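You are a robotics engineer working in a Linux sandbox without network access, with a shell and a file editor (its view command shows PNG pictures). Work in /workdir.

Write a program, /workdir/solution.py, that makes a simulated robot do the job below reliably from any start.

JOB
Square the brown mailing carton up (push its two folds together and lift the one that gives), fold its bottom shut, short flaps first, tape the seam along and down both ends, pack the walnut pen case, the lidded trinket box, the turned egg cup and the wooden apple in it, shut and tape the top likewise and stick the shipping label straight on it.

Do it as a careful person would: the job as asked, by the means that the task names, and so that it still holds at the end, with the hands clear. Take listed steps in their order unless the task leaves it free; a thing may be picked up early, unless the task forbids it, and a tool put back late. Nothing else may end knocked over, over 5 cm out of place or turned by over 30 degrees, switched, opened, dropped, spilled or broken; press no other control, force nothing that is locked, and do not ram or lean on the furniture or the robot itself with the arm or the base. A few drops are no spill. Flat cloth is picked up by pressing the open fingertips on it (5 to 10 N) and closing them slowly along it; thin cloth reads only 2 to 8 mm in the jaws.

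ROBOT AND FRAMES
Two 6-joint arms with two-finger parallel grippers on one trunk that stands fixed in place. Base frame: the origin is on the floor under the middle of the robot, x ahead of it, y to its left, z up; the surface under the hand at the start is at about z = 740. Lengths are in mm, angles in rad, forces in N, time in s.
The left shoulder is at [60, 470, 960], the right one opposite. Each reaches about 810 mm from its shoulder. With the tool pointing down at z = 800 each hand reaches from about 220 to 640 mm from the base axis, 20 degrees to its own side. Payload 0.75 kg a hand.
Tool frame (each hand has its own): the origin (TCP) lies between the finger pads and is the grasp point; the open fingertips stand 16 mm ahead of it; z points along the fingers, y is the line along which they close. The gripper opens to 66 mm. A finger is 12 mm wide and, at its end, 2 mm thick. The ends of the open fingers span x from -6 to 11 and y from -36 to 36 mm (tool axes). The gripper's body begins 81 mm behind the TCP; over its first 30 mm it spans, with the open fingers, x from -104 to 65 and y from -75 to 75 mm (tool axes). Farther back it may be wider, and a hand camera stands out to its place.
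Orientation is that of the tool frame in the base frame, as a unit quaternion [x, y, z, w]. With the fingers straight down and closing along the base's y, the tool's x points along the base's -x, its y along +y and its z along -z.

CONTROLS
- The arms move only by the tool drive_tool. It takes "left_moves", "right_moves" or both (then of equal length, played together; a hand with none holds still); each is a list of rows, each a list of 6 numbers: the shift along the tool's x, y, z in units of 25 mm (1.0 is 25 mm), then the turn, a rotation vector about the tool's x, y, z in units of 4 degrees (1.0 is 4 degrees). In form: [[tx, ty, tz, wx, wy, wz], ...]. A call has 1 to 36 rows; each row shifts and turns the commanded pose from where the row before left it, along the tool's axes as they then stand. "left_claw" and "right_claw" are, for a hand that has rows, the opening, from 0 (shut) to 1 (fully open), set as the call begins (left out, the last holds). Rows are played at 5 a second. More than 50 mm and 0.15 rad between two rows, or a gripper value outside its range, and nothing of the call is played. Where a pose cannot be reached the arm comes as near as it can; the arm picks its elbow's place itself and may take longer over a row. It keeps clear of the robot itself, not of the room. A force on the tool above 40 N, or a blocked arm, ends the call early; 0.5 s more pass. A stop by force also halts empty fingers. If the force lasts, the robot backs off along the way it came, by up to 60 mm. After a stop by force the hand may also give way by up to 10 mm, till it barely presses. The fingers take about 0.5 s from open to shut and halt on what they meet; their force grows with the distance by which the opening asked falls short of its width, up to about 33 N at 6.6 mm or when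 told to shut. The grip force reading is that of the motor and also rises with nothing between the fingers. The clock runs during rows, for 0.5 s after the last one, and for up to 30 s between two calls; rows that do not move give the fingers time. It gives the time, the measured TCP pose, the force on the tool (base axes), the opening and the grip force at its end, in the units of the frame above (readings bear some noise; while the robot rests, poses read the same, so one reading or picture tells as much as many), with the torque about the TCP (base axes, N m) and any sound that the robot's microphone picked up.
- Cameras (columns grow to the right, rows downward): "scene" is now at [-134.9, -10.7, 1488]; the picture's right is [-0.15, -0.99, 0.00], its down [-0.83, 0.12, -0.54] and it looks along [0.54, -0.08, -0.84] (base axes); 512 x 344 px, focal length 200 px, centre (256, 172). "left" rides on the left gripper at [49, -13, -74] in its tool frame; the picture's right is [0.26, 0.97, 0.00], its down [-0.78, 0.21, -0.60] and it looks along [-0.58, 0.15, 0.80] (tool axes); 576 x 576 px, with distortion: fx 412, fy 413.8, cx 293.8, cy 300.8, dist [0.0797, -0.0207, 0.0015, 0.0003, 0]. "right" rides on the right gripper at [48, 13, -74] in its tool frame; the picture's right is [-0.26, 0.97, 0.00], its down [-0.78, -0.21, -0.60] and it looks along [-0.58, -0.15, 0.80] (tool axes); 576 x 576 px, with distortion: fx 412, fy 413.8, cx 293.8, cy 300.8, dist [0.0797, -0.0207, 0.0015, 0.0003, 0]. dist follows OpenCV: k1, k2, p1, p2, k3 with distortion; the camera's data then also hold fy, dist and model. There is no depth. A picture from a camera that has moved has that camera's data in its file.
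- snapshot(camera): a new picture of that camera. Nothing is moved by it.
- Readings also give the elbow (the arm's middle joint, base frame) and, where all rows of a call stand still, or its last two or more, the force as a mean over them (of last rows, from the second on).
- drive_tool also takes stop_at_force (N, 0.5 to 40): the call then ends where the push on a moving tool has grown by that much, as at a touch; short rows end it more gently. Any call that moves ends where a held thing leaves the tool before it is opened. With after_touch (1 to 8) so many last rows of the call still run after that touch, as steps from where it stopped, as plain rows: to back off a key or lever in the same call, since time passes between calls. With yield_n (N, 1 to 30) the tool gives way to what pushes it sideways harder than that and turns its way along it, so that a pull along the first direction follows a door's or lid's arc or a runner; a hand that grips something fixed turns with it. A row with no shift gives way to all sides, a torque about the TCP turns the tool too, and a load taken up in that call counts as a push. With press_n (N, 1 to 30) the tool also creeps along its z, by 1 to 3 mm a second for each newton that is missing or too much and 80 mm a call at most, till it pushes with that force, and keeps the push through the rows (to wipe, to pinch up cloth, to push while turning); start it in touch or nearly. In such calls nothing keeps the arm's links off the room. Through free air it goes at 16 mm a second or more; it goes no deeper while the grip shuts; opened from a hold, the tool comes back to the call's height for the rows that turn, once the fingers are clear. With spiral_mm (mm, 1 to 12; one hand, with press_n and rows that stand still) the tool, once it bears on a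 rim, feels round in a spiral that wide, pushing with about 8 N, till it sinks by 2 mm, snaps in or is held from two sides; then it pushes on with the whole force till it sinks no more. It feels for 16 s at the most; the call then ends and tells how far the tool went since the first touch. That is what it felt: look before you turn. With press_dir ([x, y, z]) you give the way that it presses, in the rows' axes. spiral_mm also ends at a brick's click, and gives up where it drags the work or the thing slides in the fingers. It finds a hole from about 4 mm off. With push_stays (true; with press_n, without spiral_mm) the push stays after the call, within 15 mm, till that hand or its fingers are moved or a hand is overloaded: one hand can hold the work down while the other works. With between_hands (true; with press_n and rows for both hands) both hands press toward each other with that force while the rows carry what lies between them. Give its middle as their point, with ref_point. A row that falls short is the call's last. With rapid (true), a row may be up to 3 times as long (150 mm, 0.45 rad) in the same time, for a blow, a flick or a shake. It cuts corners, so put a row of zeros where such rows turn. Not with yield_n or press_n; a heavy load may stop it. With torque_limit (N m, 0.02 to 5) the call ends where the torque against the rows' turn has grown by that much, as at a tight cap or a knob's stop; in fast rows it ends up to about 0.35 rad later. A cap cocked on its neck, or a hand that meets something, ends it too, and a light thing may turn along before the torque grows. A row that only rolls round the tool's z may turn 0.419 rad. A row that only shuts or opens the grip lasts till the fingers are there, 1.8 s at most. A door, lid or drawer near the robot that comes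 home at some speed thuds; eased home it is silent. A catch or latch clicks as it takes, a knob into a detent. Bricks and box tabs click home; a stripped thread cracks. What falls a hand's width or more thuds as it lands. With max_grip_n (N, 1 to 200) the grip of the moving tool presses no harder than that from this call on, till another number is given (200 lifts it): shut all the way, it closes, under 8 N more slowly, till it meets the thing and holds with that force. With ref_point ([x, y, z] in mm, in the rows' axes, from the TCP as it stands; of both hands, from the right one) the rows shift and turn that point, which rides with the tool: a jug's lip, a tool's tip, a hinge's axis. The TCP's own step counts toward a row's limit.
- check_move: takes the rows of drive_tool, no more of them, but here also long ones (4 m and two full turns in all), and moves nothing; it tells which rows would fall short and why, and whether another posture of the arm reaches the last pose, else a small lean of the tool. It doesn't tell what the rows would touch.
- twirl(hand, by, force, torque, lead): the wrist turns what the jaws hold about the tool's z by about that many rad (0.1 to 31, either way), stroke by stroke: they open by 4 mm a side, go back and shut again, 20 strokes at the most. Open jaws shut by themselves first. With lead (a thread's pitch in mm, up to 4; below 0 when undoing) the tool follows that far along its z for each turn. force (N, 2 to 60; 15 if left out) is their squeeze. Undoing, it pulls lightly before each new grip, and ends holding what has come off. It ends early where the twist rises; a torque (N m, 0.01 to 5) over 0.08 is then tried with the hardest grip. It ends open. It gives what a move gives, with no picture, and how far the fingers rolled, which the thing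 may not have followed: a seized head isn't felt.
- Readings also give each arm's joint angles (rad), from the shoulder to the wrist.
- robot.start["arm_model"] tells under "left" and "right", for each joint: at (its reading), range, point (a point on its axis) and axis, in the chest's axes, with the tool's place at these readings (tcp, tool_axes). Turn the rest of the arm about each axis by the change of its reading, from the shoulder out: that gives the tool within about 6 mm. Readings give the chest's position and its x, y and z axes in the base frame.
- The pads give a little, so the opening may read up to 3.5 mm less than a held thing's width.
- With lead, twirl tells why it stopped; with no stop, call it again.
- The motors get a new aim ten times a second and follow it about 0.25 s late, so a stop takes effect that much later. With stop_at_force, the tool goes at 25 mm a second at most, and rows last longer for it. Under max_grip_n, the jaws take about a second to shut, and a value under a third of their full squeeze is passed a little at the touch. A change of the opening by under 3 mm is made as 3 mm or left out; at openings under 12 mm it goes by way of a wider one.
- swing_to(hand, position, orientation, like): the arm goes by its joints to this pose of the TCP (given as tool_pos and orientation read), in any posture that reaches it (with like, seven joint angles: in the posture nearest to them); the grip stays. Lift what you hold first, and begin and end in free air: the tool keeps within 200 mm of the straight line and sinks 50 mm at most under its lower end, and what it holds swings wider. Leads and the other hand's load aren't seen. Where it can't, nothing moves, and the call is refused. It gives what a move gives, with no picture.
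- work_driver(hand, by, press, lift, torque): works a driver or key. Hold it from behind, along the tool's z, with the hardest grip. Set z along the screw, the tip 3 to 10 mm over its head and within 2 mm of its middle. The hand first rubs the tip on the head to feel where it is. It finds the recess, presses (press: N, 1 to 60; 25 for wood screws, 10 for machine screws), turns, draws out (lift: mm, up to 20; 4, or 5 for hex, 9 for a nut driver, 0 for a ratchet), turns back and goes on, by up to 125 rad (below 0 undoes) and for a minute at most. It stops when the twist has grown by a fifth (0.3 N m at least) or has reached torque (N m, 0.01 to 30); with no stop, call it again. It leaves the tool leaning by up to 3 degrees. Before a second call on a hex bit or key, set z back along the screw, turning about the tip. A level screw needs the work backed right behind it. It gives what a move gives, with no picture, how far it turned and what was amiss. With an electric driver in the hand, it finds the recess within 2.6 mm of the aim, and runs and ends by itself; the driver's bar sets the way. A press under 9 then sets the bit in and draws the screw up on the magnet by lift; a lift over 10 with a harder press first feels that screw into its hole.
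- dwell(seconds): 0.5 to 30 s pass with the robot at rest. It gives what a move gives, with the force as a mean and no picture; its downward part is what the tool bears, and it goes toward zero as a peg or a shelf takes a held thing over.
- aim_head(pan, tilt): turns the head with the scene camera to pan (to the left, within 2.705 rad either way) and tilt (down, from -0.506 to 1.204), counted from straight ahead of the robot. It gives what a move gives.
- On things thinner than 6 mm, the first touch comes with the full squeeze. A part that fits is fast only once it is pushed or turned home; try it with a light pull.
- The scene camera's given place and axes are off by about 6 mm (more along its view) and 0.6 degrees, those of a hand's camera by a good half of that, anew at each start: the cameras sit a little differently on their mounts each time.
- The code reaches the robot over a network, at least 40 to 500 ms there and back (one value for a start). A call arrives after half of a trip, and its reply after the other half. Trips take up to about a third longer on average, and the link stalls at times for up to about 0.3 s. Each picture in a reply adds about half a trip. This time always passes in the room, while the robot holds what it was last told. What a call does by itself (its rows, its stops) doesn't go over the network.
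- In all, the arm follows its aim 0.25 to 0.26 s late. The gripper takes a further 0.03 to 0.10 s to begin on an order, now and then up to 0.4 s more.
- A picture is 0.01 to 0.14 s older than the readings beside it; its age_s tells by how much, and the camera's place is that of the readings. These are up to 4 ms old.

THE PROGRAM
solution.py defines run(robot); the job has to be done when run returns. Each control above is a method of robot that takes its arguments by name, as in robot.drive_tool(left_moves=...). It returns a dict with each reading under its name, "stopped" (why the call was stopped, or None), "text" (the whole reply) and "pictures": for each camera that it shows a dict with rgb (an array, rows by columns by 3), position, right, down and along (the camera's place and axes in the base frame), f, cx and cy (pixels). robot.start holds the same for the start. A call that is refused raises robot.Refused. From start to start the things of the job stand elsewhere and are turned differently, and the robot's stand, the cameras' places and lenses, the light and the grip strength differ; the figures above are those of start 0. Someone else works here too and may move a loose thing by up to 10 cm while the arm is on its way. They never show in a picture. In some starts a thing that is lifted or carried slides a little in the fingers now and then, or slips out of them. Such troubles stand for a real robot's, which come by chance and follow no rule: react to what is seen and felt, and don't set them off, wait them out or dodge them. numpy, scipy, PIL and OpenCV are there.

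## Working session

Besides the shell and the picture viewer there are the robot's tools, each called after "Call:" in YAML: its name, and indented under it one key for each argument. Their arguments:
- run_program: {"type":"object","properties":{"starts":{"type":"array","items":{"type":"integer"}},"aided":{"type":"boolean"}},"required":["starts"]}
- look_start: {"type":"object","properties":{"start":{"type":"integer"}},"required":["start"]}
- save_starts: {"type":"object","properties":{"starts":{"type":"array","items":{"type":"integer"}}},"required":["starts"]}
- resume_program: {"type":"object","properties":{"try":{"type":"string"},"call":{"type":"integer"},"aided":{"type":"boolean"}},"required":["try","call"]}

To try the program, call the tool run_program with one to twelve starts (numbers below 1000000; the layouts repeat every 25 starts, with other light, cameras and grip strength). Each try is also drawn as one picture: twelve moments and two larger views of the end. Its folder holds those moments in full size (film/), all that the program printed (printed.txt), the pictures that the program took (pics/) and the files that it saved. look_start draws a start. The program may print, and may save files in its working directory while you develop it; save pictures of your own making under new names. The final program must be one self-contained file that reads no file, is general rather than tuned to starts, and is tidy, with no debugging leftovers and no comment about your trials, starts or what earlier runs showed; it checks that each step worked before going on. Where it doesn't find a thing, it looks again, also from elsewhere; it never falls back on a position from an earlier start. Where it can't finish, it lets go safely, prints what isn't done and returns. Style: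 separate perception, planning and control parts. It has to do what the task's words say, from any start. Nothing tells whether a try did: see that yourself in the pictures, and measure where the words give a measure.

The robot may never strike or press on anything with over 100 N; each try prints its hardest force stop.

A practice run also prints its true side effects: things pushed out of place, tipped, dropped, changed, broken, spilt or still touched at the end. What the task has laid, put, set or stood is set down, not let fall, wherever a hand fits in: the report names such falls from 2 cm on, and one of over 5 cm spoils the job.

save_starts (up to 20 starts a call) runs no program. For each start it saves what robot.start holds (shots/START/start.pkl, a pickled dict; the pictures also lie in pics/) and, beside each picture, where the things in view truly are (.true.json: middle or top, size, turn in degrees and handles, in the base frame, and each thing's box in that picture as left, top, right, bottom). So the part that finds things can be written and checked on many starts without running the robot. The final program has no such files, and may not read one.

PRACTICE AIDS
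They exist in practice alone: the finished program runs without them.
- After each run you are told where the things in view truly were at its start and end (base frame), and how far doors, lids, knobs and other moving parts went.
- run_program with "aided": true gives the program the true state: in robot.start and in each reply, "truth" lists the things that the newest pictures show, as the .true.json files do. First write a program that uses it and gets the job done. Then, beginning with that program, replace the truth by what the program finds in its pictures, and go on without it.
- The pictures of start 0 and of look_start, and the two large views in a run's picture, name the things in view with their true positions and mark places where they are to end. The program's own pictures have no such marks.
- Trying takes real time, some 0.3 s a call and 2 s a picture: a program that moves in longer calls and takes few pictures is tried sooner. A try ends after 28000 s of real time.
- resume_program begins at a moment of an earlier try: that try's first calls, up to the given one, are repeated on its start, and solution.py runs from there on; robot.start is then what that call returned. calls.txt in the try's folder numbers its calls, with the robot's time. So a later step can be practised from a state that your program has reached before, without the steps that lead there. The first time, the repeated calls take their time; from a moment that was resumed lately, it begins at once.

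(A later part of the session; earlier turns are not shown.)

View /workdir/tmp/m.png

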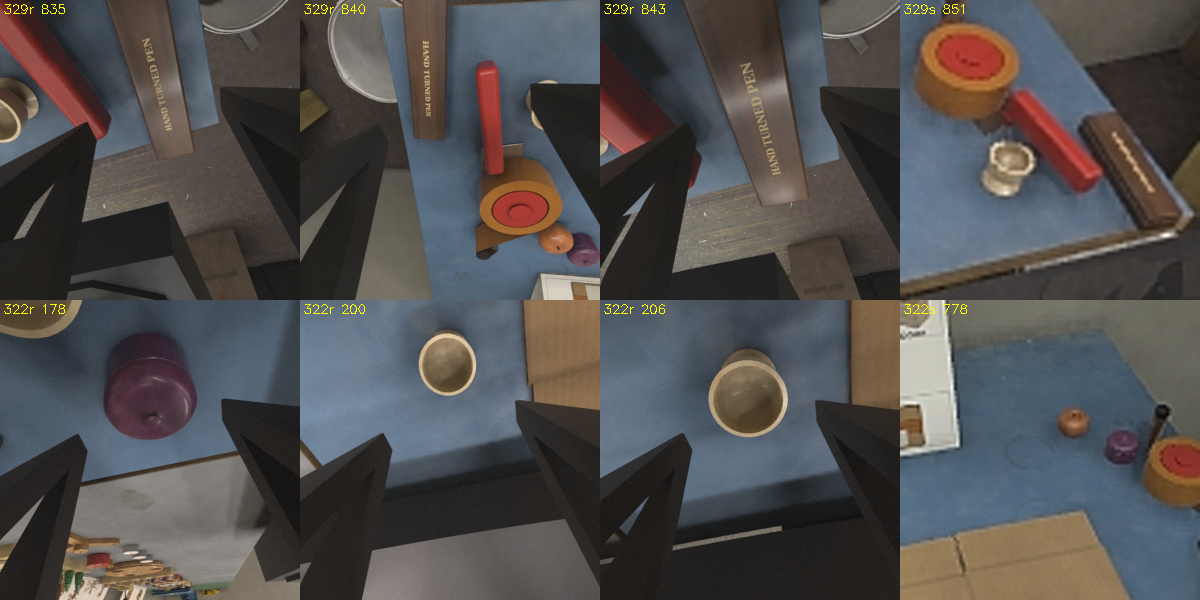

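```bash
cd /workdir && grep -n "def find_table" -A22 src/*.py | cut -d- -f3- ; sed -n 1,125p src/30_camera.py; grep -n "fixtures" src/*.py tools/mock*.py | cut -c1-170; sed -n '/^class Eyes/,$p' src/50_control.py
```

```text
src/34_finding.py:181:def find_table(view):
    """The corners (x, y) of the blue table top."""
    low, cell = np.array([100.0, -1000.0]), 8.0
    layer, seen = view.from_above(view.likeness("table"), TABLE, low, [900, 700], cell)
    blue = cv2.morphologyEx(((layer > 0) & seen).astype(np.uint8), cv2.MORPH_OPEN, np.ones((3, 3)))
    count, labels, stats, _ = cv2.connectedComponentsWithStats(blue)
    large = [k for k in range(1, count) if stats[k, cv2.CC_STAT_AREA] > 0.15 * stats[1:, cv2.CC_STAT_AREA].max()]
    if not large:
        raise Failed("the table isn't to be seen")
    return cv2.boxPoints(cv2.minAreaRect((low + cell * np.argwhere(np.isin(labels, large))).astype(np.float32)))


def taped_share(view, carton, points):
    """The share of those points on the carton's seam that the view shows to be more orange or
    more shiny than the card on both sides. Points that it doesn't show are taken on trust."""
    pixels = view.project(carton.pose(np.array(points)[:, None] + np.outer([-9, 9, -46, 46], Y)))
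    seen = np.all(view.holds(pixels) & (view.sample(view.hidden, pixels) == 0), axis=1)
    warmth, brightness = (view.sample(image, pixels) for image in (view.warmth, view.brightness))
    shine = np.maximum(brightness[:, :2] / brightness[:, 2:].mean(axis=1, keepdims=True) - 1, 0)
    return np.mean(((warmth[:, :2] + 0.3 * shine).min(axis=1) > warmth[:, 2:].mean(axis=1) + 0.025) | ~seen)
# ======================================================================================
# Perception: cameras and outlines
# ======================================================================================


class View:
    """A picture with the pose of its camera (x right, y down, z along the view). gains balance
    the camera's colours; hidden marks the pixels that aren't to be trusted."""

    def __init__(self, picture, hand=None, motor=None, gains=1.0):
        self.rgb = np.asarray(picture["rgb"])
        self.hand, self.motor = hand, motor
        u, _, v = np.linalg.svd(np.column_stack([picture[k] for k in ("right", "down", "along")]))
        self.pose = Pose(picture["position"], u @ v)
        self.focal = np.array([picture["f"], picture.get("fy", picture["f"])], float)
        self.centre = np.array([picture["cx"], picture["cy"]]) - 0.5
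        self.dist = np.array(picture.get("dist", np.zeros(5)), float)
        self.size = np.array(self.rgb.shape[1::-1])
        self.hidden = np.zeros(self.rgb.shape[:2], np.uint8)
        self.balance(gains)

    def balance(self, gains):
        """Applies the gains. A colour that is at the camera's limit counts as no weaker than the others."""
        colours = np.float32(self.rgb * gains)
        self.smooth = cv2.GaussianBlur(np.where(self.rgb > 245, colours.max(axis=2, keepdims=True), colours), (0, 0), 0.7)
        red, green, blue = cv2.split(self.smooth)
        total = red + green + blue + 20
        self.warmth, self.greenness = (red - blue) / total, (green - (red + blue) / 2) / total
        self.brightness = total / 395

    def likeness(self, colour):
        """An image that is positive where the picture has that colour. Wood "on card" is told from that by its hue."""
        warm, green, bright = self.warmth, self.greenness, self.brightness
        if colour.endswith(" on card"):
            hue = green - 0.075 * warm if colour.startswith("pale") else -green - 0.03 * warm
            return np.minimum(self.likeness(colour.split()[0]), cv2.GaussianBlur(hue, (0, 0), 1.5 if self.hand else 0.5) / 0.007)
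        return {"card": lambda: (warm - 0.075) / 0.1,
                "table": lambda: -(warm + 0.02) / 0.04,
                "red": lambda: np.minimum((-green - 0.07) / 0.08, (warm - 0.14) / 0.1),
                "tape": lambda: np.minimum((warm - 0.2) / 0.08, (green + 0.3) / 0.1),
                "purple": lambda: np.minimum((-green - 0.04) / 0.04, (0.2 - warm) / 0.06),
                "orange": lambda: np.minimum((warm - 0.15) / 0.1, (green + 0.08) / 0.04),
                "walnut": lambda: np.minimum((warm - 0.03) / 0.08, (green + 0.05) / 0.03),
                "pale": lambda: np.minimum.reduce([(warm - 0.035) / 0.05, (0.2 - warm) / 0.05,
                                                   (green + 0.02) / 0.03, (bright - 0.6) / 0.2]),
                "white": lambda: np.minimum((bright - 1.15) / 0.5, (0.1 - warm) / 0.05)}[colour]()

    def hide(self, balls):
        """Marks what balls (x, y, z, radius) cover as hidden."""
        local = (balls[:, :3] - self.pose.p) @ self.pose.R
        distance = np.linalg.norm(local, axis=1)
        ahead = local[:, 2] > 0.35 * distance
        radii = self.focal[0] * balls[ahead, 3] * distance[ahead] / local[ahead, 2] ** 2 + 2
        for pixel, radius in zip(self.project(balls[ahead, :3]), radii):
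            cv2.circle(self.hidden, tuple(np.round(pixel).astype(int).tolist()), int(radius), 1, -1)

    def hide_fingers(self, tool, gap):
        """Marks the fingers of the hand that carries the camera as hidden."""
        for side in (-1, 1):
            pixels = self.project(tool((FINGER + Y * gap / 2) * [1, side, 1]))
            self.hidden |= filled(self.hidden.shape, [pixels])

    def project(self, points, pose=None):
        pose = pose or self.pose
        local = (np.asarray(points, float) - pose.p) @ pose.R
        xy = np.clip(local[..., :2] / np.maximum(local[..., 2:], 1.0), -3, 3)
        x, y = xy[..., 0], xy[..., 1]
        k1, k2, p1, p2, _ = self.dist
        r = np.minimum(x * x + y * y, 2.0)
        gain = 1 + k1 * r + k2 * r * r
        bent = np.stack([x * gain + 2 * p1 * x * y + p2 * (r + 2 * x * x),
                         y * gain + p1 * (r + 2 * y * y) + 2 * p2 * x * y], axis=-1)
        return bent * self.focal + self.centre

    def holds(self, pixels, margin=0):
        return np.all((pixels >= margin) & (pixels <= self.size - 1 - margin), axis=-1)

    def sample(self, image, pixels):
        pixels = np.asarray(pixels, np.float32)
        grid = pixels.reshape(-1, 1, 2) if pixels.ndim == 2 else pixels
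        values = cv2.remap(image, grid, None, cv2.INTER_LINEAR, borderMode=cv2.BORDER_REPLICATE)
        return values[:, 0] if pixels.ndim == 2 else values

    def covered(self, solids):
        """The mask of the pixels that convex solids (arrays of points) cover."""
        ahead = [points[self.ahead(points)] for points in solids]
        return filled(self.hidden.shape, [self.project(points) for points in ahead if len(points)])

    def ahead(self, points):
        """The indices of a solid's points that lie before the camera; of a box, all or none."""
        indices = np.flatnonzero((points - self.pose.p) @ self.pose.R[:, 2] > 20)
        return indices[:len(indices) * (len(indices) >= 8)]

    def from_above(self, image, z, low, high, cell):
        """The image as it lies on the plane at height z, rows along x, and where it is seen."""
        x, y = np.meshgrid(np.arange(low[0], high[0], cell), np.arange(low[1], high[1], cell),
                           indexing="ij")
        points = np.stack([x, y, np.full_like(x, z)], axis=-1)
        pixels = self.project(points)
        seen = self.holds(pixels) & ((points - self.pose.p) @ self.pose.R[:, 2] > 20)
        return self.sample(image, pixels), seen & (self.sample(self.hidden, pixels) == 0)


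def filled(shape, point_sets):
    """A mask with the convex hull of each set of pixels filled."""
    mask = np.zeros(shape, np.uint8)
    for pixels in point_sets:
        cv2.fillConvexPoly(mask, cv2.convexHull(np.round(pixels * 8).astype(np.int32)), 1, shift=3)
    return mask


class Outline:
    """Points on the common outline of convex solids in one view, and where the picture has
    them. Points that are hidden, or that lie in the mask avoid, are left out."""

    def __init__(self, view, solids, avoid=0):
        self.view, corners, rows, middles = view, np.concatenate(solids), [], []
        step, first = 2.5 if view.hand is None else 7.0, 0
        for points in solids:
            ahead = view.ahead(points)
            if len(ahead):
                local = (points[ahead] - view.pose.p) @ view.pose.R
                flat = (local[:, :2] / local[:, 2:] * view.focal).astype(np.float32)
                hull = cv2.convexHull(flat, returnPoints=False).ravel()
                lengths = np.linalg.norm(flat[hull] - flat[np.roll(hull, 1)], axis=1)
src/46_planner.py:425:def plan_workplace(left, right, fixtures, table, things, start, stuck, stiff):
src/46_planner.py:429:    bare = Planner(left, right, fixtures + blocks_of(things, ITEMS))
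src/46_planner.py:435:        planner = Planner(left, right, fixtures + blocks_of({name: things[name] for name in fixed}))
src/60_cell.py:13:        self.fixtures, self.table, self.rear = STAND + [UNSEEN], None, np.inf
src/60_cell.py:21:        return Planner(self.left.arm, self.right.arm, self.fixtures + blocks_of(self.things, without))
src/60_cell.py:37:        room = Room([TABLE_TOP] + self.fixtures + blocks_of(self.things) + self.carton_blocks(),
src/62_handling.py:191:    rooms = [Room(blocks_of(cell.things, [name]) + cell.carton_blocks() + cell.fixtures), keep_free,
src/70_job.py:34:        cell.fixtures = STAND + [backdrop(cell.rear)]
src/70_job.py:44:            places, room, loose = plan_workplace(cell.left.arm, cell.right.arm, cell.fixtures, cell.table, cell.things,
tools/mock.py:50:            hits+=[(h.name+' '+nm,Room(THINGS[nm].blocks_at(p)).clearance(B[h])+3) for nm,p in cell.things.items() if not(nm=='label' and 'take_label' in
tools/mock_more.py:25:    for b in cell.carton.blocks()+cell.fixtures: cv2.polylines(im,[cv2.convexHull(px(b.corners))],True,(0,120,200))
tools/mock_more.py:45:            m.k=-99; p=c.things[name]; room=Room(blocks_of(c.things,[name])+c.carton_blocks()+c.fixtures)
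class Eyes:
    """Takes pictures, corrected for what is known of each camera, with the robot masked out."""

    def __init__(self, body):
        self.body, self.gains, self.head_error = body, {}, Pose()

    def view(self, hand=None):
        """A view from a hand's camera, or from the head's."""
        name = hand.name if hand else "scene"
        picture = self.body.robot.snapshot(camera=name)["pictures"][name]
        view = View(picture, hand and hand.name, hand and hand.motor.copy(), self.gains.get(name, 1.0))
        if hand:
            motor = hand.arm.joints(view.pose @ CAMERA_MOUNT[name].inverse(), hand.motor)
            if motor is not None and np.max(np.abs(motor - hand.motor)) < 0.03:
                view.motor = motor
            view.pose = camera_pose(hand.arm, view.motor)
            view.hide_fingers(view.pose @ hand.arm.mount.inverse(), hand.gap)
        else:
            view.pose = view.pose @ self.head_error
        for other in self.body.hands.values():
            if other is not hand:
                view.hide(other.balls())
        return view
```

```bash
cd /workdir && ls src && cat src/60_cell* && grep -n "backdrop" -r src
```

```text
10_geometry.py
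20_arm.py
25_things.py
30_camera.py
32_calibration.py
34_finding.py
40_paths.py
42_routes.py
44_poses.py
46_planner.py
50_control.py
60_cell.py
62_handling.py
64_carton.py
66_taping.py
70_job.py
# ======================================================================================
# The job: keeping track of the scene and getting about in it
# ======================================================================================


class Cell:
    """The robot, and what it knows of the table and the things on it."""

    def __init__(self, robot):
        self.body = Body(robot)
        self.eyes = Eyes(self.body)
        self.left, self.right = self.body.left, self.body.right
        self.fixtures, self.table, self.rear = STAND + [UNSEEN], None, np.inf
        self.gun_home = self.gun_place = None    # where the tape gun lay at first, and where it is kept
        self.things, self.packed = {}, {}        # poses on the table, and in the carton's frame
        self.fallen = set()                      # the things that have slipped out of the fingers
        self.stiff = False                       # whether the carton's folds have withstood a push
        self.carton = self.label = None          # label: its pose once it is on the carton

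    def planner(self, without=()):
        return Planner(self.left.arm, self.right.arm, self.fixtures + blocks_of(self.things, without))

    def carton_blocks(self, carton=None):
        """The carton's blocks, and those of what is in it."""
        carton = carton or self.carton
        if carton is None:
            return []
        return carton.blocks() + [part.placed(carton.pose) for part in blocks_of(self.packed)]

    # ---- getting about

    def other(self, hand):
        return self.left if hand is self.right else self.right

    def go(self, hand, q, gap=None):
        """Takes a hand to joint angles q, clear of everything, and opens it to gap."""
        room = Room([TABLE_TOP] + self.fixtures + blocks_of(self.things) + self.carton_blocks(),
                    self.other(hand).balls(self.other(hand).carried))
        balls = hand_balls(hand.gap if gap is None else gap, hand.carried)
        self.body.travel(hand, plan_route(hand.arm, balls, hand.q, q, room, hand.held), gap=gap)

    def begin(self, way):
        """Takes a hand to the start of its way, and returns that hand."""
        hand = self.body.hands[way.arm.name]
        self.go(hand, way.start, None if hand.held else way.gap)
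        self.body.settle(hand, within=3)
        return hand

    def alone(self, way):
        """As begin, with the other hand out of the way."""
        self.park(self.other(self.body.hands[way.arm.name]))
        return self.begin(way)

    def free_hands(self):
        return [hand for hand in (self.left, self.right) if not hand.held and not hand.push.any()]

    def parked(self):
        return [hand for hand in (self.left, self.right) if np.abs(hand.q - PARKED[hand.name]).max() < 0.2]

    def park(self, *hands):
        """Takes the given hands, or both, out of the way, unless they hold or press something."""
        for hand in hands or (self.left, self.right):
            if hand in self.free_hands() and hand not in self.parked():
                self.go(hand, PARKED[hand.name])
                if hand.gap < 45:
                    self.body.claw(FULL_GAP, hand)

    # ---- seeing

    def calibrate(self):
        """Finds the flat carton and measures the cameras and the arms against it."""
        body, eyes, arms = self.body, self.eyes, {name: hand.arm for name, hand in self.body.hands.items()}
        body.follow({hand: joint_path(hand.arm, [hand.q, PARKED[name]]) for name, hand in body.hands.items()},
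                    dict.fromkeys(body.hands.values(), FULL_GAP))
        for pan, tilt in ((-0.25, 0.9), (-0.6, 0.9), (0.2, 0.9)):
            body.aim_head(pan, tilt)
            flat = find_flat(eyes.view())
            if flat:
                break
        else:
            raise Failed("the flat carton isn't to be seen")
        outlines, fingertips = [], []
        for name, hand in body.hands.items():
            views, hand.arm.errors = [], np.zeros(12)
            for q in in_turn(hand.q, calibration_postures(hand.arm, flat(FLAT_MIDDLE))):
                self.go(hand, q)
                views.append(eyes.view(hand))
            self.park(hand)
            eyes.gains[name] = colour_gains(views, flat)
            for view in views:
                view.balance(eyes.gains[name])
            outlines += filter(None, [lock_on(view, flat(FLAT_BOXES), ON_TABLE) or lock_on(view, flat(FLAT_BOXES), ON_FLOOR)
                                      for view in views])
            fingertips.append(Fingertips(views))
        if min(sum(outline.view.hand == name for outline in outlines) for name in HANDS) < 4:
            raise Failed("the hands' cameras don't show the flat carton well")
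        flat, misses = calibrate(arms, outlines, fingertips, flat)
        if max(misses[:len(outlines)]) > 2.5:
            raise Failed("the pictures of the flat carton don't agree")
        body.aim_head(-0.25, 0.9)
        eyes.head_error = Pose()
        head = eyes.view()
        eyes.gains["scene"] = colour_gains([head], flat)
        head.balance(eyes.gains["scene"])
        eyes.head_error = head_error(head, flat)
        self.carton, self.table = lying_carton(flat, FLAT_LEAN), find_table(head)

    def solids(self, without=()):
        """What may hide a thing or be taken for it: the carton and the other things."""
        carton = [] if self.carton is None or "carton" in without else list(self.carton.boxes())
        held = {hand.held[0]: hand.pose @ hand.held[1] for hand in (self.left, self.right) if hand.held}
        return carton + [points for name, pose in {**self.things, **held}.items() if name not in without
                         for solids in placed_looks(THINGS[name].looks, pose).values() for points in solids]

    def sight(self, name, view, anywhere=False):
        """Notes where the view shows a thing, near its known place or anywhere. False if nowhere."""
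        thing, guess = THINGS[name], None if anywhere else self.things[name]
        pose = find_on_table(view, thing.looks, thing.symmetry, guess and on_table(*guess.p[:2], guess.yaw), self.solids([name]))
        if not pose and name in self.fallen - set(ITEMS) and anywhere:
            pose = find_on_table(view, thing.looks, thing.symmetry, None, self.solids([name]), facing=np.pi)
        if not pose and name in self.fallen & set(ITEMS):
            pose = find_on_card(view, thing, guess, self.solids([name, "carton"]))
            pose = pose if pose and self.carton.covers(pose.p) else None
        if pose is None or name in ITEMS and pose.p[0] > self.rear:    # that would be a drawing on the board
            return False
        self.things[name] = pose
        return True

    def look_at(self, hands, target, distance, directions):
        """A view of target from the camera of one of the hands, or None if none gets there."""
        way = self.planner().viewing([hand.arm for hand in hands], target, distance, directions, self.carton_blocks())
        busy = [hand for hand in (self.left, self.right) if hand not in self.free_hands()]
        if way and all(ball_gap(way.balls[0], hand.balls(hand.carried)) > 25 for hand in busy):
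            return self.eyes.view(self.alone(way))
        return None

    def seek(self, names):
        """Finds things with the head's camera, and failing that with those of the hands."""

        def unseen(names, view, anywhere=True):
            return [name for name in list(names) if not (name in self.things and self.sight(name, view)
                                                         or anywhere and self.sight(name, view, True))]

        missing = unseen(names, self.eyes.view(), anywhere=False)
        if missing:
            self.park()
            missing = unseen(missing, self.eyes.view())
        known = [self.things[name].p + step for name in missing if name in self.things
                 for step in 90 * np.array([0 * X, Y, -Y, -X, X])]
        for spot in known + [on_table(x, y).p for x in (600, 440, 300) for y in (100, -80, -260, -440, -620)]:
            if missing and cv2.pointPolygonTest(self.table, tuple(spot[:2]), True) > -60:
                directions = [Z + 0.3 * unit((spot - self.carton.pose.p) * [1, 1, 0]), Z, Z - 0.4 * X, Z - X]
                view = self.look_at(self.free_hands(), spot, 380, directions)
                missing = unseen(missing, view) if view else missing
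        if missing:
            raise Failed(f"the {missing[0]} isn't to be seen")

    def approach(self, name, plan):
        """Takes a hand to the start of the first of the ways that plan() gives for a thing, and
        plans anew by what its camera shows there, or on the way. Returns the hand and the ways, or None."""
        sure = False
        for attempt in range(6):
            ways = plan()
            if not ways:
                return None
            first, before = ways[0], self.things[name]
            if not sure and (attempt % 2 or not faces(first, before(THINGS[name].skin))):
                directions = [Z + k * unit(first.arm.shoulder - before.p) for k in (0.5, 1, 2, 4)]
                first = self.planner().viewing([first.arm], before.p, 270, directions, self.carton_blocks()) or first
            hand = self.alone(first)
            if sure:
                return hand, ways
            seen = self.sight(name, self.eyes.view(hand))
            sure = seen and self.things[name].apart(before)[0] < 18
            if not seen or not (sure or attempt):
                self.park(hand)
                self.seek([name])
        raise Failed(f"the {name} isn't where it seems to be")

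    def close_in(self, hand, name, pose, near):
        """Brings a hand's fingers round a thing. From near before it, it looks whether that is still there,
        and follows it if it is a little off. Along the line of sight, the picture tells little."""
        before = self.things[name]
        self.body.move({hand: pose.backed(near)})
        self.body.settle(hand)
        view = self.eyes.view(hand)
        gone = not self.sight(name, view) and is_gone(view, placed_looks(THINGS[name].looks, before))
        off, line = self.things[name].p - before.p, unit(pose.p - hand.pose(hand.arm.mount.p))
        shift = (off - off @ line * line) * [1, 1, 0]
        if gone or np.linalg.norm(shift) > 14 or np.any(np.array(self.things[name].apart(before)) > [32, 7 * DEG]):
            raise Failed(f"the {name} has been moved")
        if np.linalg.norm(shift) > 6:
            pose = pose.shifted(shift)
            self.body.move({hand: pose.backed(near)}, 60)
        self.body.arrive(hand, pose, 45)

    def has_slid(self, hand, by):
        """Whether what a hand holds is seen to have shifted by that much anywhere; that is noted."""
        name, before = hand.held
        views = [self.eyes.view(each) for each in (None, self.other(hand))]
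        now = fit_held(views, THINGS[name].looks, hand.pose, before, self.solids([name])) or before
        slid = np.abs(now(THINGS[name].skin) - before(THINGS[name].skin)).max() > by
        if slid:
            hand.held = name, now
        return slid

    def track(self, *hands, flaps=(), slack=16.0, shapes=()):
        """Notes where the head, the parked hands and the given ones see the carton, and the angles of the given
        flaps. It is looked for within slack of where it should be, then farther off and in other shapes."""
        views = [self.eyes.view(hand) for hand in (None, *hands, *self.parked())]
        others = self.solids(["carton"])
        carton = fit_carton(views, self.carton, others, flaps, slack)
        if carton is None:
            guess = find_carton(views[0], [self.carton, *shapes], others)
            carton = guess and fit_carton(views, guess, others, flaps, slack)
        if carton is None:
            raise Failed("the carton isn't as it should be")
        self.carton = carton
        return carton


src/25_things.py:185:def backdrop(front):
src/70_job.py:34:        cell.fixtures = STAND + [backdrop(cell.rear)]
```

```bash
cd /workdir && cat src/34_finding* | head -220; cat tools/ed.py; cat tools/build.sh
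```

```text
# ======================================================================================
# Perception: finding things
# ======================================================================================

WORK_AREA = np.array([[120.0, -850.0], [760.0, 520.0]])


def placed_looks(looks, pose):
    return {colour: [pose(points) for points in solids] for colour, solids in looks.items()}


def mean_under(image, mask):
    """The image's mean under the mask, for each place of that."""
    return cv2.matchTemplate(image, np.float32(mask / max(mask.sum(), 1)), cv2.TM_CCORR)


def search(view, looks, guess, yaws, area, avoid, least_seen=0.6):
    """Yields, best first, the poses at which looks match the picture, and how well (up to 1). They
    differ from guess by a shift within area and a turn about the vertical by one of yaws. What
    is hidden doesn't count against a pose, as long as the share least_seen is in view."""
    points = guess(np.concatenate(sum(looks.values(), [])))
    z, extent = points[:, 2].mean(), np.linalg.norm(points - guess.p, axis=1).max()
    cell = np.clip(extent / 30, 2.0, 5.0)
    half = int((1.5 * extent + 20) / cell)
    low, high = np.array(area[0]) - half * cell, np.array(area[1]) + half * cell
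    blocked, seen = view.from_above(avoid, z, low, high, cell)
    seen = np.float32(seen & (blocked == 0))
    layers = {colour: seen * view.from_above(np.clip(2 * view.likeness(colour), -1, 1), z, low, high, cell)[0]
              for colour in looks}
    rim, matches = np.ones((2 * int(9 / cell) + 1,) * 2, np.uint8), []
    for yaw in yaws:
        match = 0
        for colour, solids in placed_looks(looks, Pose(guess.p, rz(yaw) @ guess.R)).items():
            rays = [points - view.pose.p for points in solids]
            shadows = [view.pose.p + ray * (z - view.pose.p[2]) / np.minimum(ray[:, 2:], -1) for ray in rays]
            inside = filled((2 * half + 1,) * 2, [(s - guess.p)[:, 1::-1] / cell + half for s in shadows])
            around = cv2.dilate(inside, rim, iterations=2) - cv2.dilate(inside, np.ones((3, 3)))
            within, without = (mean_under(layers[colour], mask)
                               / np.maximum(mean_under(seen, mask), least_seen) ** 0.7 for mask in (inside, around))
            match += np.minimum((within - without) / 2, np.minimum(within, -without) + 0.25) / len(looks)
        matches.append(match)
    best, turns = np.max(matches, axis=0), np.argmax(matches, axis=0)
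    while best.max() > -1:
        peak = np.unravel_index(best.argmax(), best.shape)
        yield Pose([*(area[0] + cell * np.array(peak)), guess.p[2]], rz(yaws[turns[peak]]) @ guess.R), best[peak]
        cv2.circle(best, (int(peak[1]), int(peak[0])), int(extent / cell), -1.0, -1)


def fit_outlines(views, model, start, spread, slack, others=()):
    """Fits the numbers x, of which model(x) gives looks, to the views. slack (mm) is how far
    the first guess may be off; others are solids whose neighbourhood is left out. Returns x,
    its uncertainty, and the share of the expected outline that was found in place."""
    start, avoid = np.r_[start, 0.0], [view.covered(others) for view in views]
    images, x = [{colour: view.likeness(colour) for colour in model(start[:-1])} for view in views], start
    for reach in (slack, slack / 2, slack / 4, 0):
        looks, outlines = model(x[:-1]), []
        middle = np.concatenate(sum(looks.values(), [])).mean(axis=0)
        for view, image, mask in zip(views, images, avoid):
            pixels = reach * view.focal[0] / np.linalg.norm(middle - view.pose.p) + (4 if view.hand else 2)
            noise = max(pixels / 4, 1.5 if view.hand else 0.5)
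            outlines += [(Outline(view, solids, mask).snap(image[colour], pixels), colour, noise)
                         for colour, solids in looks.items()]

        def misses(x):    # the last number is how much the head's blur shrinks an outline
            looks = model(x[:-1])
            return np.concatenate([(o.misses(looks[colour]) - x[-1] * (o.view.hand is None)) / noise
                                   for o, colour, noise in outlines])

        x, error = robust_fit(misses, x, [*spread, 1.0], 1.0, start, rounds=3)
    expected = sum(outline.expected for outline, _, _ in outlines)
    return x[:-1], error[:-1], np.sum(np.abs(misses(x)) < 2) / max(expected, 8)


def near(pose, distance):
    return pose.p[:2] + [[-distance], [distance]]


def find_on_table(view, looks, symmetry, guess=None, others=(), facing=0.0, sure=1.05):
    """The pose of something that stands on the table, or None. It is sought near guess, if that is given, else
    all over the table, turned by at most a right angle from facing, where it has to match better than sure."""

    def fitted(pose):
        x, error, found = fit_outlines([view], lambda x: placed_looks(looks, on_table(*x)), [*pose.p[:2], pose.yaw],
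                                       [15, 15, 0.15 if symmetry else 1e-6], 8, others)
        return (on_table(*x), found) if found > 0.3 and max(error[:2]) < 5 else (pose, 0.0)

    step, avoid, finds = 6 * DEG * bool(symmetry), view.covered(others), [(0.0, None)]
    if guess is None:
        guess, area, steps, least_seen = on_table(450, -150, facing), WORK_AREA, np.arange(-15, 15), 0.8
    else:
        unmoved, found = fitted(guess)
        if found > 0.6:
            return unmoved
        area, steps, least_seen = near(guess, 130), np.arange(-8, 9), 0.4
    for rough, match in itertools.islice(search(view, looks, guess, np.unique(steps * step), area, avoid, least_seen), 6):
        if match > 0.2:
            pose, match = next(search(view, looks, rough, np.unique(np.arange(-2, 3) * step / 2), near(rough, 20),
                                      avoid, least_seen), (rough, 0))
            pose, found = fitted(pose)
            finds.append((match + found / 2, pose))
    merit, pose = max(finds, key=lambda find: find[0])
    return pose if merit > (sure if area is WORK_AREA else 0.8) else None


def find_on_card(view, thing, guess, others):
    """The pose of a thing that has fallen onto the flat carton or into the open one, or None."""
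    looks = {f"{colour} on card": solids for colour, solids in placed_looks(thing.looks, Pose(3 * CARD * Z)).items()}
    pose = find_on_table(view, looks, thing.symmetry, guess and on_table(*guess.p[:2], guess.yaw), others)
    return pose and pose.shifted(3 * CARD * Z)


def find_on_edge(view, others):
    """The pose of the tape gun if it stands on one of its edges, or None."""
    for sure, rest in itertools.product((0.9, 0.75, 0.6), GUN_ON_EDGE):
        looks = placed_looks({colour: solids[:1] for colour, solids in GUN.looks.items()}, rest)
        pose = find_on_table(view, looks, GUN.symmetry, others=others, sure=sure)
        if pose:
            return pose @ rest
    return None


def is_gone(view, looks):
    """Whether the view shows little of a thing's first colour where its looks should be."""
    colour, solids = next(iter(looks.items()))
    inside = cv2.erode(view.covered(solids), np.ones((9, 9))) > view.hidden
    return inside.sum() > 300 and np.mean(view.likeness(colour)[inside] > 0) < 0.3


def fit_held(views, looks, tool, held, others=()):
    """The pose on the tool of a thing that may have slid or turned between the fingers, or None."""

    def changed(x):
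        return (held @ Pose([x[0], 0, x[1]])).turned(x[2] * Y, FINGERTIP * Z)

    fits = []
    for slides, turns in (([0], range(-32, 33, 8)), (range(-20, 111, 20), range(-104, 57, 8))):
        fits += [fit_outlines(views, lambda x: placed_looks(looks, tool @ changed(x)), [slid, sunk, turned * DEG],
                              [10, 12, 0.25], 6, others) for slid in slides for sunk in (0, -12) for turned in turns]
        x, error, found = max(fits, key=lambda fit: fit[2])
        if found > 0.6:
            break
    return changed(x) if found > 0.34 and max(error[:2]) < 3 else None


def fit_carton(views, carton, others=(), loose=(), slack=16.0):
    """The carton as the views show it, near the given one, or None. Of its flaps, the loose
    ones may stand at other angles, and so may its walls as long as neither end is shut."""

    def changed(x):
        flaps = carton.flaps.copy()
        flaps[0, list(loose)] = x[4:]
        return Carton(Pose([*x[:2], carton.pose.p[2]], rz(x[2]) @ carton.pose.R), x[3], flaps).resting()

    start = np.r_[carton.pose.p[:2], 0, carton.lean, carton.flaps[0, list(loose)]]
    shears = carton.lean > 2 * FLAT_LEAN and carton.flaps[:, 0].max() < 80 * DEG
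    spread = [slack, slack, 0.15, 0.008 * slack if shears else 1e-6] + [0.3] * len(loose)

    def fit(start):
        return fit_outlines(views, lambda x: {"card": list(changed(x).boxes())}, start, spread, slack, others)

    best = fit(start)
    for k in range(4, len(start)):
        other = max((fit(np.r_[best[0][:k], angle * DEG, best[0][k + 1:]]) for angle in range(88, -89, -22)),
                    key=lambda each: each[2])
        best = other if other[2] > best[2] + 0.025 else best
    x, error, found = best
    return changed(x) if found > 0.55 and max(error[:2]) < 4 else None


def find_carton(view, shapes, others=()):
    """The carton, shaped and resting like one of the given ones but up to a hand's length from it."""
    best, top = None, 0.4
    for carton in shapes:
        pose, match = next(search(view, {"card": list(carton.placed(Pose()).boxes())}, carton.pose,
                                  np.arange(-8, 9) * 5 * DEG, near(carton.pose, 150), view.covered(others)), (None, 0))
        if match > top:
            best, top = carton.placed(pose), match
    return best


def find_table(view):
    """The corners (x, y) of the blue table top."""
    low, cell = np.array([100.0, -1000.0]), 8.0
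    layer, seen = view.from_above(view.likeness("table"), TABLE, low, [900, 700], cell)
    blue = cv2.morphologyEx(((layer > 0) & seen).astype(np.uint8), cv2.MORPH_OPEN, np.ones((3, 3)))
    count, labels, stats, _ = cv2.connectedComponentsWithStats(blue)
    large = [k for k in range(1, count) if stats[k, cv2.CC_STAT_AREA] > 0.15 * stats[1:, cv2.CC_STAT_AREA].max()]
    if not large:
        raise Failed("the table isn't to be seen")
    return cv2.boxPoints(cv2.minAreaRect((low + cell * np.argwhere(np.isin(labels, large))).astype(np.float32)))


def taped_share(view, carton, points):
    """The share of those points on the carton's seam that the view shows to be more orange or
    more shiny than the card on both sides. Points that it doesn't show are taken on trust."""
    pixels = view.project(carton.pose(np.array(points)[:, None] + np.outer([-9, 9, -46, 46], Y)))
    seen = np.all(view.holds(pixels) & (view.sample(view.hidden, pixels) == 0), axis=1)
    warmth, brightness = (view.sample(image, pixels) for image in (view.warmth, view.brightness))
    shine = np.maximum(brightness[:, :2] / brightness[:, 2:].mean(axis=1, keepdims=True) - 1, 0)
    return np.mean(((warmth[:, :2] + 0.3 * shine).min(axis=1) > warmth[:, 2:].mean(axis=1) + 0.025) | ~seen)
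def sub(f,a,b,n=1):
    import glob
    f=glob.glob('/workdir/src/%s*'%f)[0] if f[0].isdigit() else f
    s=open(f).read(); assert s.count(a)>=1,('missing',f,a); assert n==0 or s.count(a)==n,(f,a,s.count(a)); open(f,'w').write(s.replace(a,b))
#!/bin/sh
# tools/build.sh [experiment]  -> solution.py
cd /workdir
if [ -n "$1" ]; then cat src/*.py ex/dev.py "$@" > solution.py; else cat src/*.py > solution.py; fi
python3 -m py_compile solution.py
```

```bash
cd /workdir && sed -n 170,200p src/25_things.py; cat src/70_job.py; grep -n "rear\|close_in" -r src; sed -n 1,140p src/30_camera.py
```

```text
    "apple": round_item(54, 41, "orange", [[(13, 0), (23, 7), (27, 19), (24, 31), (15, 38)]], 19, 8),
    "pen case": Thing([PEN_CASE], {"walnut": [PEN_CASE.corners]}, np.pi, 40, 19, 8),
    "egg cup": round_item(44, 42, "pale", [[(19, 0), (19, 4), (8, 14)], [(8, 12), (18, 24), (22, 42)]], 39, 13)}
ITEMS = ("pen case", "trinket box", "egg cup", "apple")
LAID_OUT = ("tape gun", "label", "trinket box", "apple", "pen case", "egg cup")
GUN = THINGS["tape gun"]
GUN_ON_EDGE = [Pose([0, 29 * sign, height], ry(pitch * DEG) @ rx(sign * SQUARE))    # how else it can come to rest
               for sign, pitch, height in ((1, -7, 45), (-1, -21, 50))]

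TABLE_TOP = block([-400, -1500, 600], [1500, 1500, TABLE])
STAND = [block([-400, -800, 770], [198, 800, 838]),      # what the robot keeps out of: its platform and shoulders
         *[block([60 - r, y - r, 826], [60 + r, y + r, top], 85) for y in (-470, 470) for r, top in ((115, 920), (85, 1000))]]
UNSEEN = block([0, -900, TABLE], [900, 900, 850])        # what things may fill till they are found


def backdrop(front):
    """The room behind x = front, where the board with the instructions leans."""
    return block([0, -900, 0], [400, 900, 330]).placed(Pose([front, 0, TABLE], ry(20 * DEG)))
# ======================================================================================
# The job: its steps
# ======================================================================================


class Job:
    def __init__(self, robot):
        self.cell, self.whole_strips = Cell(robot), {"bottom": 0, "top": 0}

    def steps(self):
        cell = self.cell
        return [("look round", self.look_round),
                ("make room", self.make_room),
                ("square the carton up", self.square_up),
                ("stand it bottom up", lambda: stand_up(cell)),
                ("fold the bottom shut", lambda: fold_flaps(cell)),
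                ("tape the bottom", lambda: self.tape("bottom")),
                ("tip the carton over", lambda: tip_over(cell)),
                ("stand it upright", lambda: stand_up(cell)),
                ("spread the flaps", lambda: spread_flaps(cell)),
                *[(f"pack the {name}", lambda name=name: pack(cell, name)) for name in ITEMS],
                ("raise the flaps", lambda: raise_flaps(cell)),
                ("fold the top shut", lambda: fold_flaps(cell)),
                ("tape the top", lambda: self.tape("top")),
                ("take the label", lambda: take_label(cell)),
                ("stick it on", lambda: stick_label(cell)),
                ("press it down", lambda: smooth_label(cell))]

    def look_round(self):
        cell = self.cell
        cell.calibrate()
        cell.seek(LAID_OUT)
        cell.rear = max(600.0, *(part.corners[:, 0].max() for part in blocks_of(cell.things))) + 35
        cell.fixtures = STAND + [backdrop(cell.rear)]
        cell.gun_home = cell.gun_place = cell.things["tape gun"]

    def make_room(self):
        """Puts aside what stands in the way, slides the carton to where both hands reach it, and
        gathers the items at the right hand, so that the carton won't stand between them and it."""
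        cell, unfetched, stuck = self.cell, list(ITEMS), ["label"]
        for _ in range(10):
            track_lean(cell)
            cell.seek(LAID_OUT)
            places, room, loose = plan_workplace(cell.left.arm, cell.right.arm, cell.fixtures, cell.table, cell.things,
                                                 cell.carton.place, stuck, cell.stiff)
            loose += [name for name in ITEMS if name not in loose + stuck
                      and (intrudes(gun_room(cell), name, cell.things[name]) or cell.carton.covers(cell.things[name].p))]
            left_over = clear(cell, room, loose)
            stuck += left_over
            for place in () if left_over else places:
                slide(cell, place)
            if not places and not loose:
                far = [name for name in unfetched if not cell.planner(ITEMS).packs_from(name, cell.things[name])
                       or (cell.things[name].p[1] > BESIDE
                           and any(spot.p[1] < BESIDE - 10 for _, spot in good_spots(cell, name, room)[:1]))]
                if not far:
                    return
                unfetched.remove(far[0])
                fetch(cell, far[0], lambda: good_spots(cell, far[0], room), ALL_GRIPS)
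        raise Failed("the table doesn't come clear")

    def square_up(self):
        """Opens the flat carton out and folds it so far over that it springs back to square."""
        cell = self.cell
        lean, fold_to = track_lean(cell), 144
        for _ in range(3):
            if lean < 85:
                if lean < 8 and cell.stiff or lean < 50 and not possible(cell.planner().squaring, cell.carton.place, lean):
                    self.make_room()
                open_out(cell)
                overfold(cell, fold_to)
                lean = track_lean(cell)
                fold_to = min(fold_to + (91 - lean) * (lean > 60), 158)
        if abs(lean - 90) > 10:
            raise Failed("the carton doesn't come square")

    def tape(self, side):
        cell = self.cell
        if not cell.right.push.any():
            cell.seek(["tape gun"])
        hold_shut(cell)
        take_gun(cell)
        self.whole_strips[side] += TapeRun(cell).lay()
        cell.park(cell.left)
        lay_gun(cell, cell.gun_home if side == "top" else cell.gun_place)
        check_tape(cell)
        if not self.whole_strips[side]:
            raise Failed("the tape has torn")

    def recover(self):
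        """Lets go of everything and takes the hands out of the way. False if they don't come free."""
        cell = self.cell
        for hand in (cell.right, cell.left):
            for act in (lambda: release(cell, hand), lambda: cell.park(hand), lambda: cell.body.swing(hand, hand.q)):
                for _ in range(2):
                    if self.attempt("let go", act):
                        break
        for act in (topple_gun, tow_gun):
            if "tape gun" in cell.things and len(cell.parked()) == 2:
                if not self.attempt("lay the tape gun ready", lambda: act(cell)):
                    self.attempt("let go", lambda: release(cell, cell.right))
        return all(hand.held is None or hand.held[0] == "peeled label" for hand in (cell.left, cell.right))

    def give_up(self):
        """Lets go of the label too."""
        for hand in (self.cell.left, self.cell.right):
            if hand.held and hand.held[0] == "peeled label":
                hand.held = None
                self.recover()

    def attempt(self, what, act):
        try:
            act()
            return True
        except Exception as trouble:    # whatever it is, the hands have to be brought to safety
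            print(f"Trouble with the step '{what}': {trouble}.")
            return False

    def do(self, what, step):
        """Tries a step up to eight times. False if it can't be done."""
        for _ in range(8):
            if self.attempt(what, step):
                return True
            if not self.recover():
                break
        return False


def run(robot):
    job = Job(robot)
    steps = job.steps()
    for index, (what, step) in enumerate(steps):
        if not job.do(what, step):
            job.give_up()
            print("Not done: " + ", ".join(what for what, _ in steps[index:]) + ".")
            return
    print("The carton is packed, taped and labelled.")
src/46_planner.py:202:        the forearm only rolls that far if the tool leans a little."""
src/70_job.py:33:        cell.rear = max(600.0, *(part.corners[:, 0].max() for part in blocks_of(cell.things))) + 35
src/70_job.py:34:        cell.fixtures = STAND + [backdrop(cell.rear)]
src/62_handling.py:52:    cell.close_in(hand, name, take[1], 45)
src/62_handling.py:90:    cell.close_in(hand, "tape gun", way[1], 45)
src/60_cell.py:13:        self.fixtures, self.table, self.rear = STAND + [UNSEEN], None, np.inf
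src/60_cell.py:124:        if pose is None or name in ITEMS and pose.p[0] > self.rear:    # that would be a drawing on the board
src/60_cell.py:180:    def close_in(self, hand, name, pose, near):
# ======================================================================================
# Perception: cameras and outlines
# ======================================================================================


class View:
    """A picture with the pose of its camera (x right, y down, z along the view). gains balance
    the camera's colours; hidden marks the pixels that aren't to be trusted."""

    def __init__(self, picture, hand=None, motor=None, gains=1.0):
        self.rgb = np.asarray(picture["rgb"])
        self.hand, self.motor = hand, motor
        u, _, v = np.linalg.svd(np.column_stack([picture[k] for k in ("right", "down", "along")]))
        self.pose = Pose(picture["position"], u @ v)
        self.focal = np.array([picture["f"], picture.get("fy", picture["f"])], float)
        self.centre = np.array([picture["cx"], picture["cy"]]) - 0.5
        self.dist = np.array(picture.get("dist", np.zeros(5)), float)
        self.size = np.array(self.rgb.shape[1::-1])
        self.hidden = np.zeros(self.rgb.shape[:2], np.uint8)
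        self.balance(gains)

    def balance(self, gains):
        """Applies the gains. A colour that is at the camera's limit counts as no weaker than the others."""
        colours = np.float32(self.rgb * gains)
        self.smooth = cv2.GaussianBlur(np.where(self.rgb > 245, colours.max(axis=2, keepdims=True), colours), (0, 0), 0.7)
        red, green, blue = cv2.split(self.smooth)
        total = red + green + blue + 20
        self.warmth, self.greenness = (red - blue) / total, (green - (red + blue) / 2) / total
        self.brightness = total / 395

    def likeness(self, colour):
        """An image that is positive where the picture has that colour. Wood "on card" is told from that by its hue."""
        warm, green, bright = self.warmth, self.greenness, self.brightness
        if colour.endswith(" on card"):
            hue = green - 0.075 * warm if colour.startswith("pale") else -green - 0.03 * warm
            return np.minimum(self.likeness(colour.split()[0]), cv2.GaussianBlur(hue, (0, 0), 1.5 if self.hand else 0.5) / 0.007)
        return {"card": lambda: (warm - 0.075) / 0.1,
                "table": lambda: -(warm + 0.02) / 0.04,
                "red": lambda: np.minimum((-green - 0.07) / 0.08, (warm - 0.14) / 0.1),
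                "tape": lambda: np.minimum((warm - 0.2) / 0.08, (green + 0.3) / 0.1),
                "purple": lambda: np.minimum((-green - 0.04) / 0.04, (0.2 - warm) / 0.06),
                "orange": lambda: np.minimum((warm - 0.15) / 0.1, (green + 0.08) / 0.04),
                "walnut": lambda: np.minimum((warm - 0.03) / 0.08, (green + 0.05) / 0.03),
                "pale": lambda: np.minimum.reduce([(warm - 0.035) / 0.05, (0.2 - warm) / 0.05,
                                                   (green + 0.02) / 0.03, (bright - 0.6) / 0.2]),
                "white": lambda: np.minimum((bright - 1.15) / 0.5, (0.1 - warm) / 0.05)}[colour]()

    def hide(self, balls):
        """Marks what balls (x, y, z, radius) cover as hidden."""
        local = (balls[:, :3] - self.pose.p) @ self.pose.R
        distance = np.linalg.norm(local, axis=1)
        ahead = local[:, 2] > 0.35 * distance
        radii = self.focal[0] * balls[ahead, 3] * distance[ahead] / local[ahead, 2] ** 2 + 2
        for pixel, radius in zip(self.project(balls[ahead, :3]), radii):
            cv2.circle(self.hidden, tuple(np.round(pixel).astype(int).tolist()), int(radius), 1, -1)

    def hide_fingers(self, tool, gap):
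        """Marks the fingers of the hand that carries the camera as hidden."""
        for side in (-1, 1):
            pixels = self.project(tool((FINGER + Y * gap / 2) * [1, side, 1]))
            self.hidden |= filled(self.hidden.shape, [pixels])

    def project(self, points, pose=None):
        pose = pose or self.pose
        local = (np.asarray(points, float) - pose.p) @ pose.R
        xy = np.clip(local[..., :2] / np.maximum(local[..., 2:], 1.0), -3, 3)
        x, y = xy[..., 0], xy[..., 1]
        k1, k2, p1, p2, _ = self.dist
        r = np.minimum(x * x + y * y, 2.0)
        gain = 1 + k1 * r + k2 * r * r
        bent = np.stack([x * gain + 2 * p1 * x * y + p2 * (r + 2 * x * x),
                         y * gain + p1 * (r + 2 * y * y) + 2 * p2 * x * y], axis=-1)
        return bent * self.focal + self.centre

    def holds(self, pixels, margin=0):
        return np.all((pixels >= margin) & (pixels <= self.size - 1 - margin), axis=-1)

    def sample(self, image, pixels):
        pixels = np.asarray(pixels, np.float32)
        grid = pixels.reshape(-1, 1, 2) if pixels.ndim == 2 else pixels
        values = cv2.remap(image, grid, None, cv2.INTER_LINEAR, borderMode=cv2.BORDER_REPLICATE)
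        return values[:, 0] if pixels.ndim == 2 else values

    def covered(self, solids):
        """The mask of the pixels that convex solids (arrays of points) cover."""
        ahead = [points[self.ahead(points)] for points in solids]
        return filled(self.hidden.shape, [self.project(points) for points in ahead if len(points)])

    def ahead(self, points):
        """The indices of a solid's points that lie before the camera; of a box, all or none."""
        indices = np.flatnonzero((points - self.pose.p) @ self.pose.R[:, 2] > 20)
        return indices[:len(indices) * (len(indices) >= 8)]

    def from_above(self, image, z, low, high, cell):
        """The image as it lies on the plane at height z, rows along x, and where it is seen."""
        x, y = np.meshgrid(np.arange(low[0], high[0], cell), np.arange(low[1], high[1], cell),
                           indexing="ij")
        points = np.stack([x, y, np.full_like(x, z)], axis=-1)
        pixels = self.project(points)
        seen = self.holds(pixels) & ((points - self.pose.p) @ self.pose.R[:, 2] > 20)
        return self.sample(image, pixels), seen & (self.sample(self.hidden, pixels) == 0)


def filled(shape, point_sets):
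    """A mask with the convex hull of each set of pixels filled."""
    mask = np.zeros(shape, np.uint8)
    for pixels in point_sets:
        cv2.fillConvexPoly(mask, cv2.convexHull(np.round(pixels * 8).astype(np.int32)), 1, shift=3)
    return mask


class Outline:
    """Points on the common outline of convex solids in one view, and where the picture has
    them. Points that are hidden, or that lie in the mask avoid, are left out."""

    def __init__(self, view, solids, avoid=0):
        self.view, corners, rows, middles = view, np.concatenate(solids), [], []
        step, first = 2.5 if view.hand is None else 7.0, 0
        for points in solids:
            ahead = view.ahead(points)
            if len(ahead):
                local = (points[ahead] - view.pose.p) @ view.pose.R
                flat = (local[:, :2] / local[:, 2:] * view.focal).astype(np.float32)
                hull = cv2.convexHull(flat, returnPoints=False).ravel()
                lengths = np.linalg.norm(flat[hull] - flat[np.roll(hull, 1)], axis=1)
                counts = np.minimum(np.diff(np.round(np.r_[0, np.cumsum(lengths)] / step)), 60).astype(int)
                for i, j, count in zip(ahead[hull], ahead[np.roll(hull, 1)], counts):
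                    rows += [(first + i, first + j, (n + 0.5) / count) for n in range(count)]
                    middles += [points.mean(axis=0)] * count
            first += len(points)
        self.rows = np.array(rows).reshape(-1, 3)
        self.pixels = self.normals = np.zeros((0, 2))
        if rows:
            points = self.points(solids)
            self.pixels = view.project(points)
            ahead = points + 0.01 * np.subtract(*corners[self.rows[:, :2].astype(int).T])
            normals = (view.project(ahead) - self.pixels)[:, ::-1] * [1, -1]
            normals *= np.sign(np.sum((self.pixels - view.project(middles)) * normals, axis=1))[:, None]
            self.normals = normals / (np.linalg.norm(normals, axis=1)[:, None] + 1e-9)
            taken = view.covered([thickened(points) for points in solids]) | view.hidden | avoid
```

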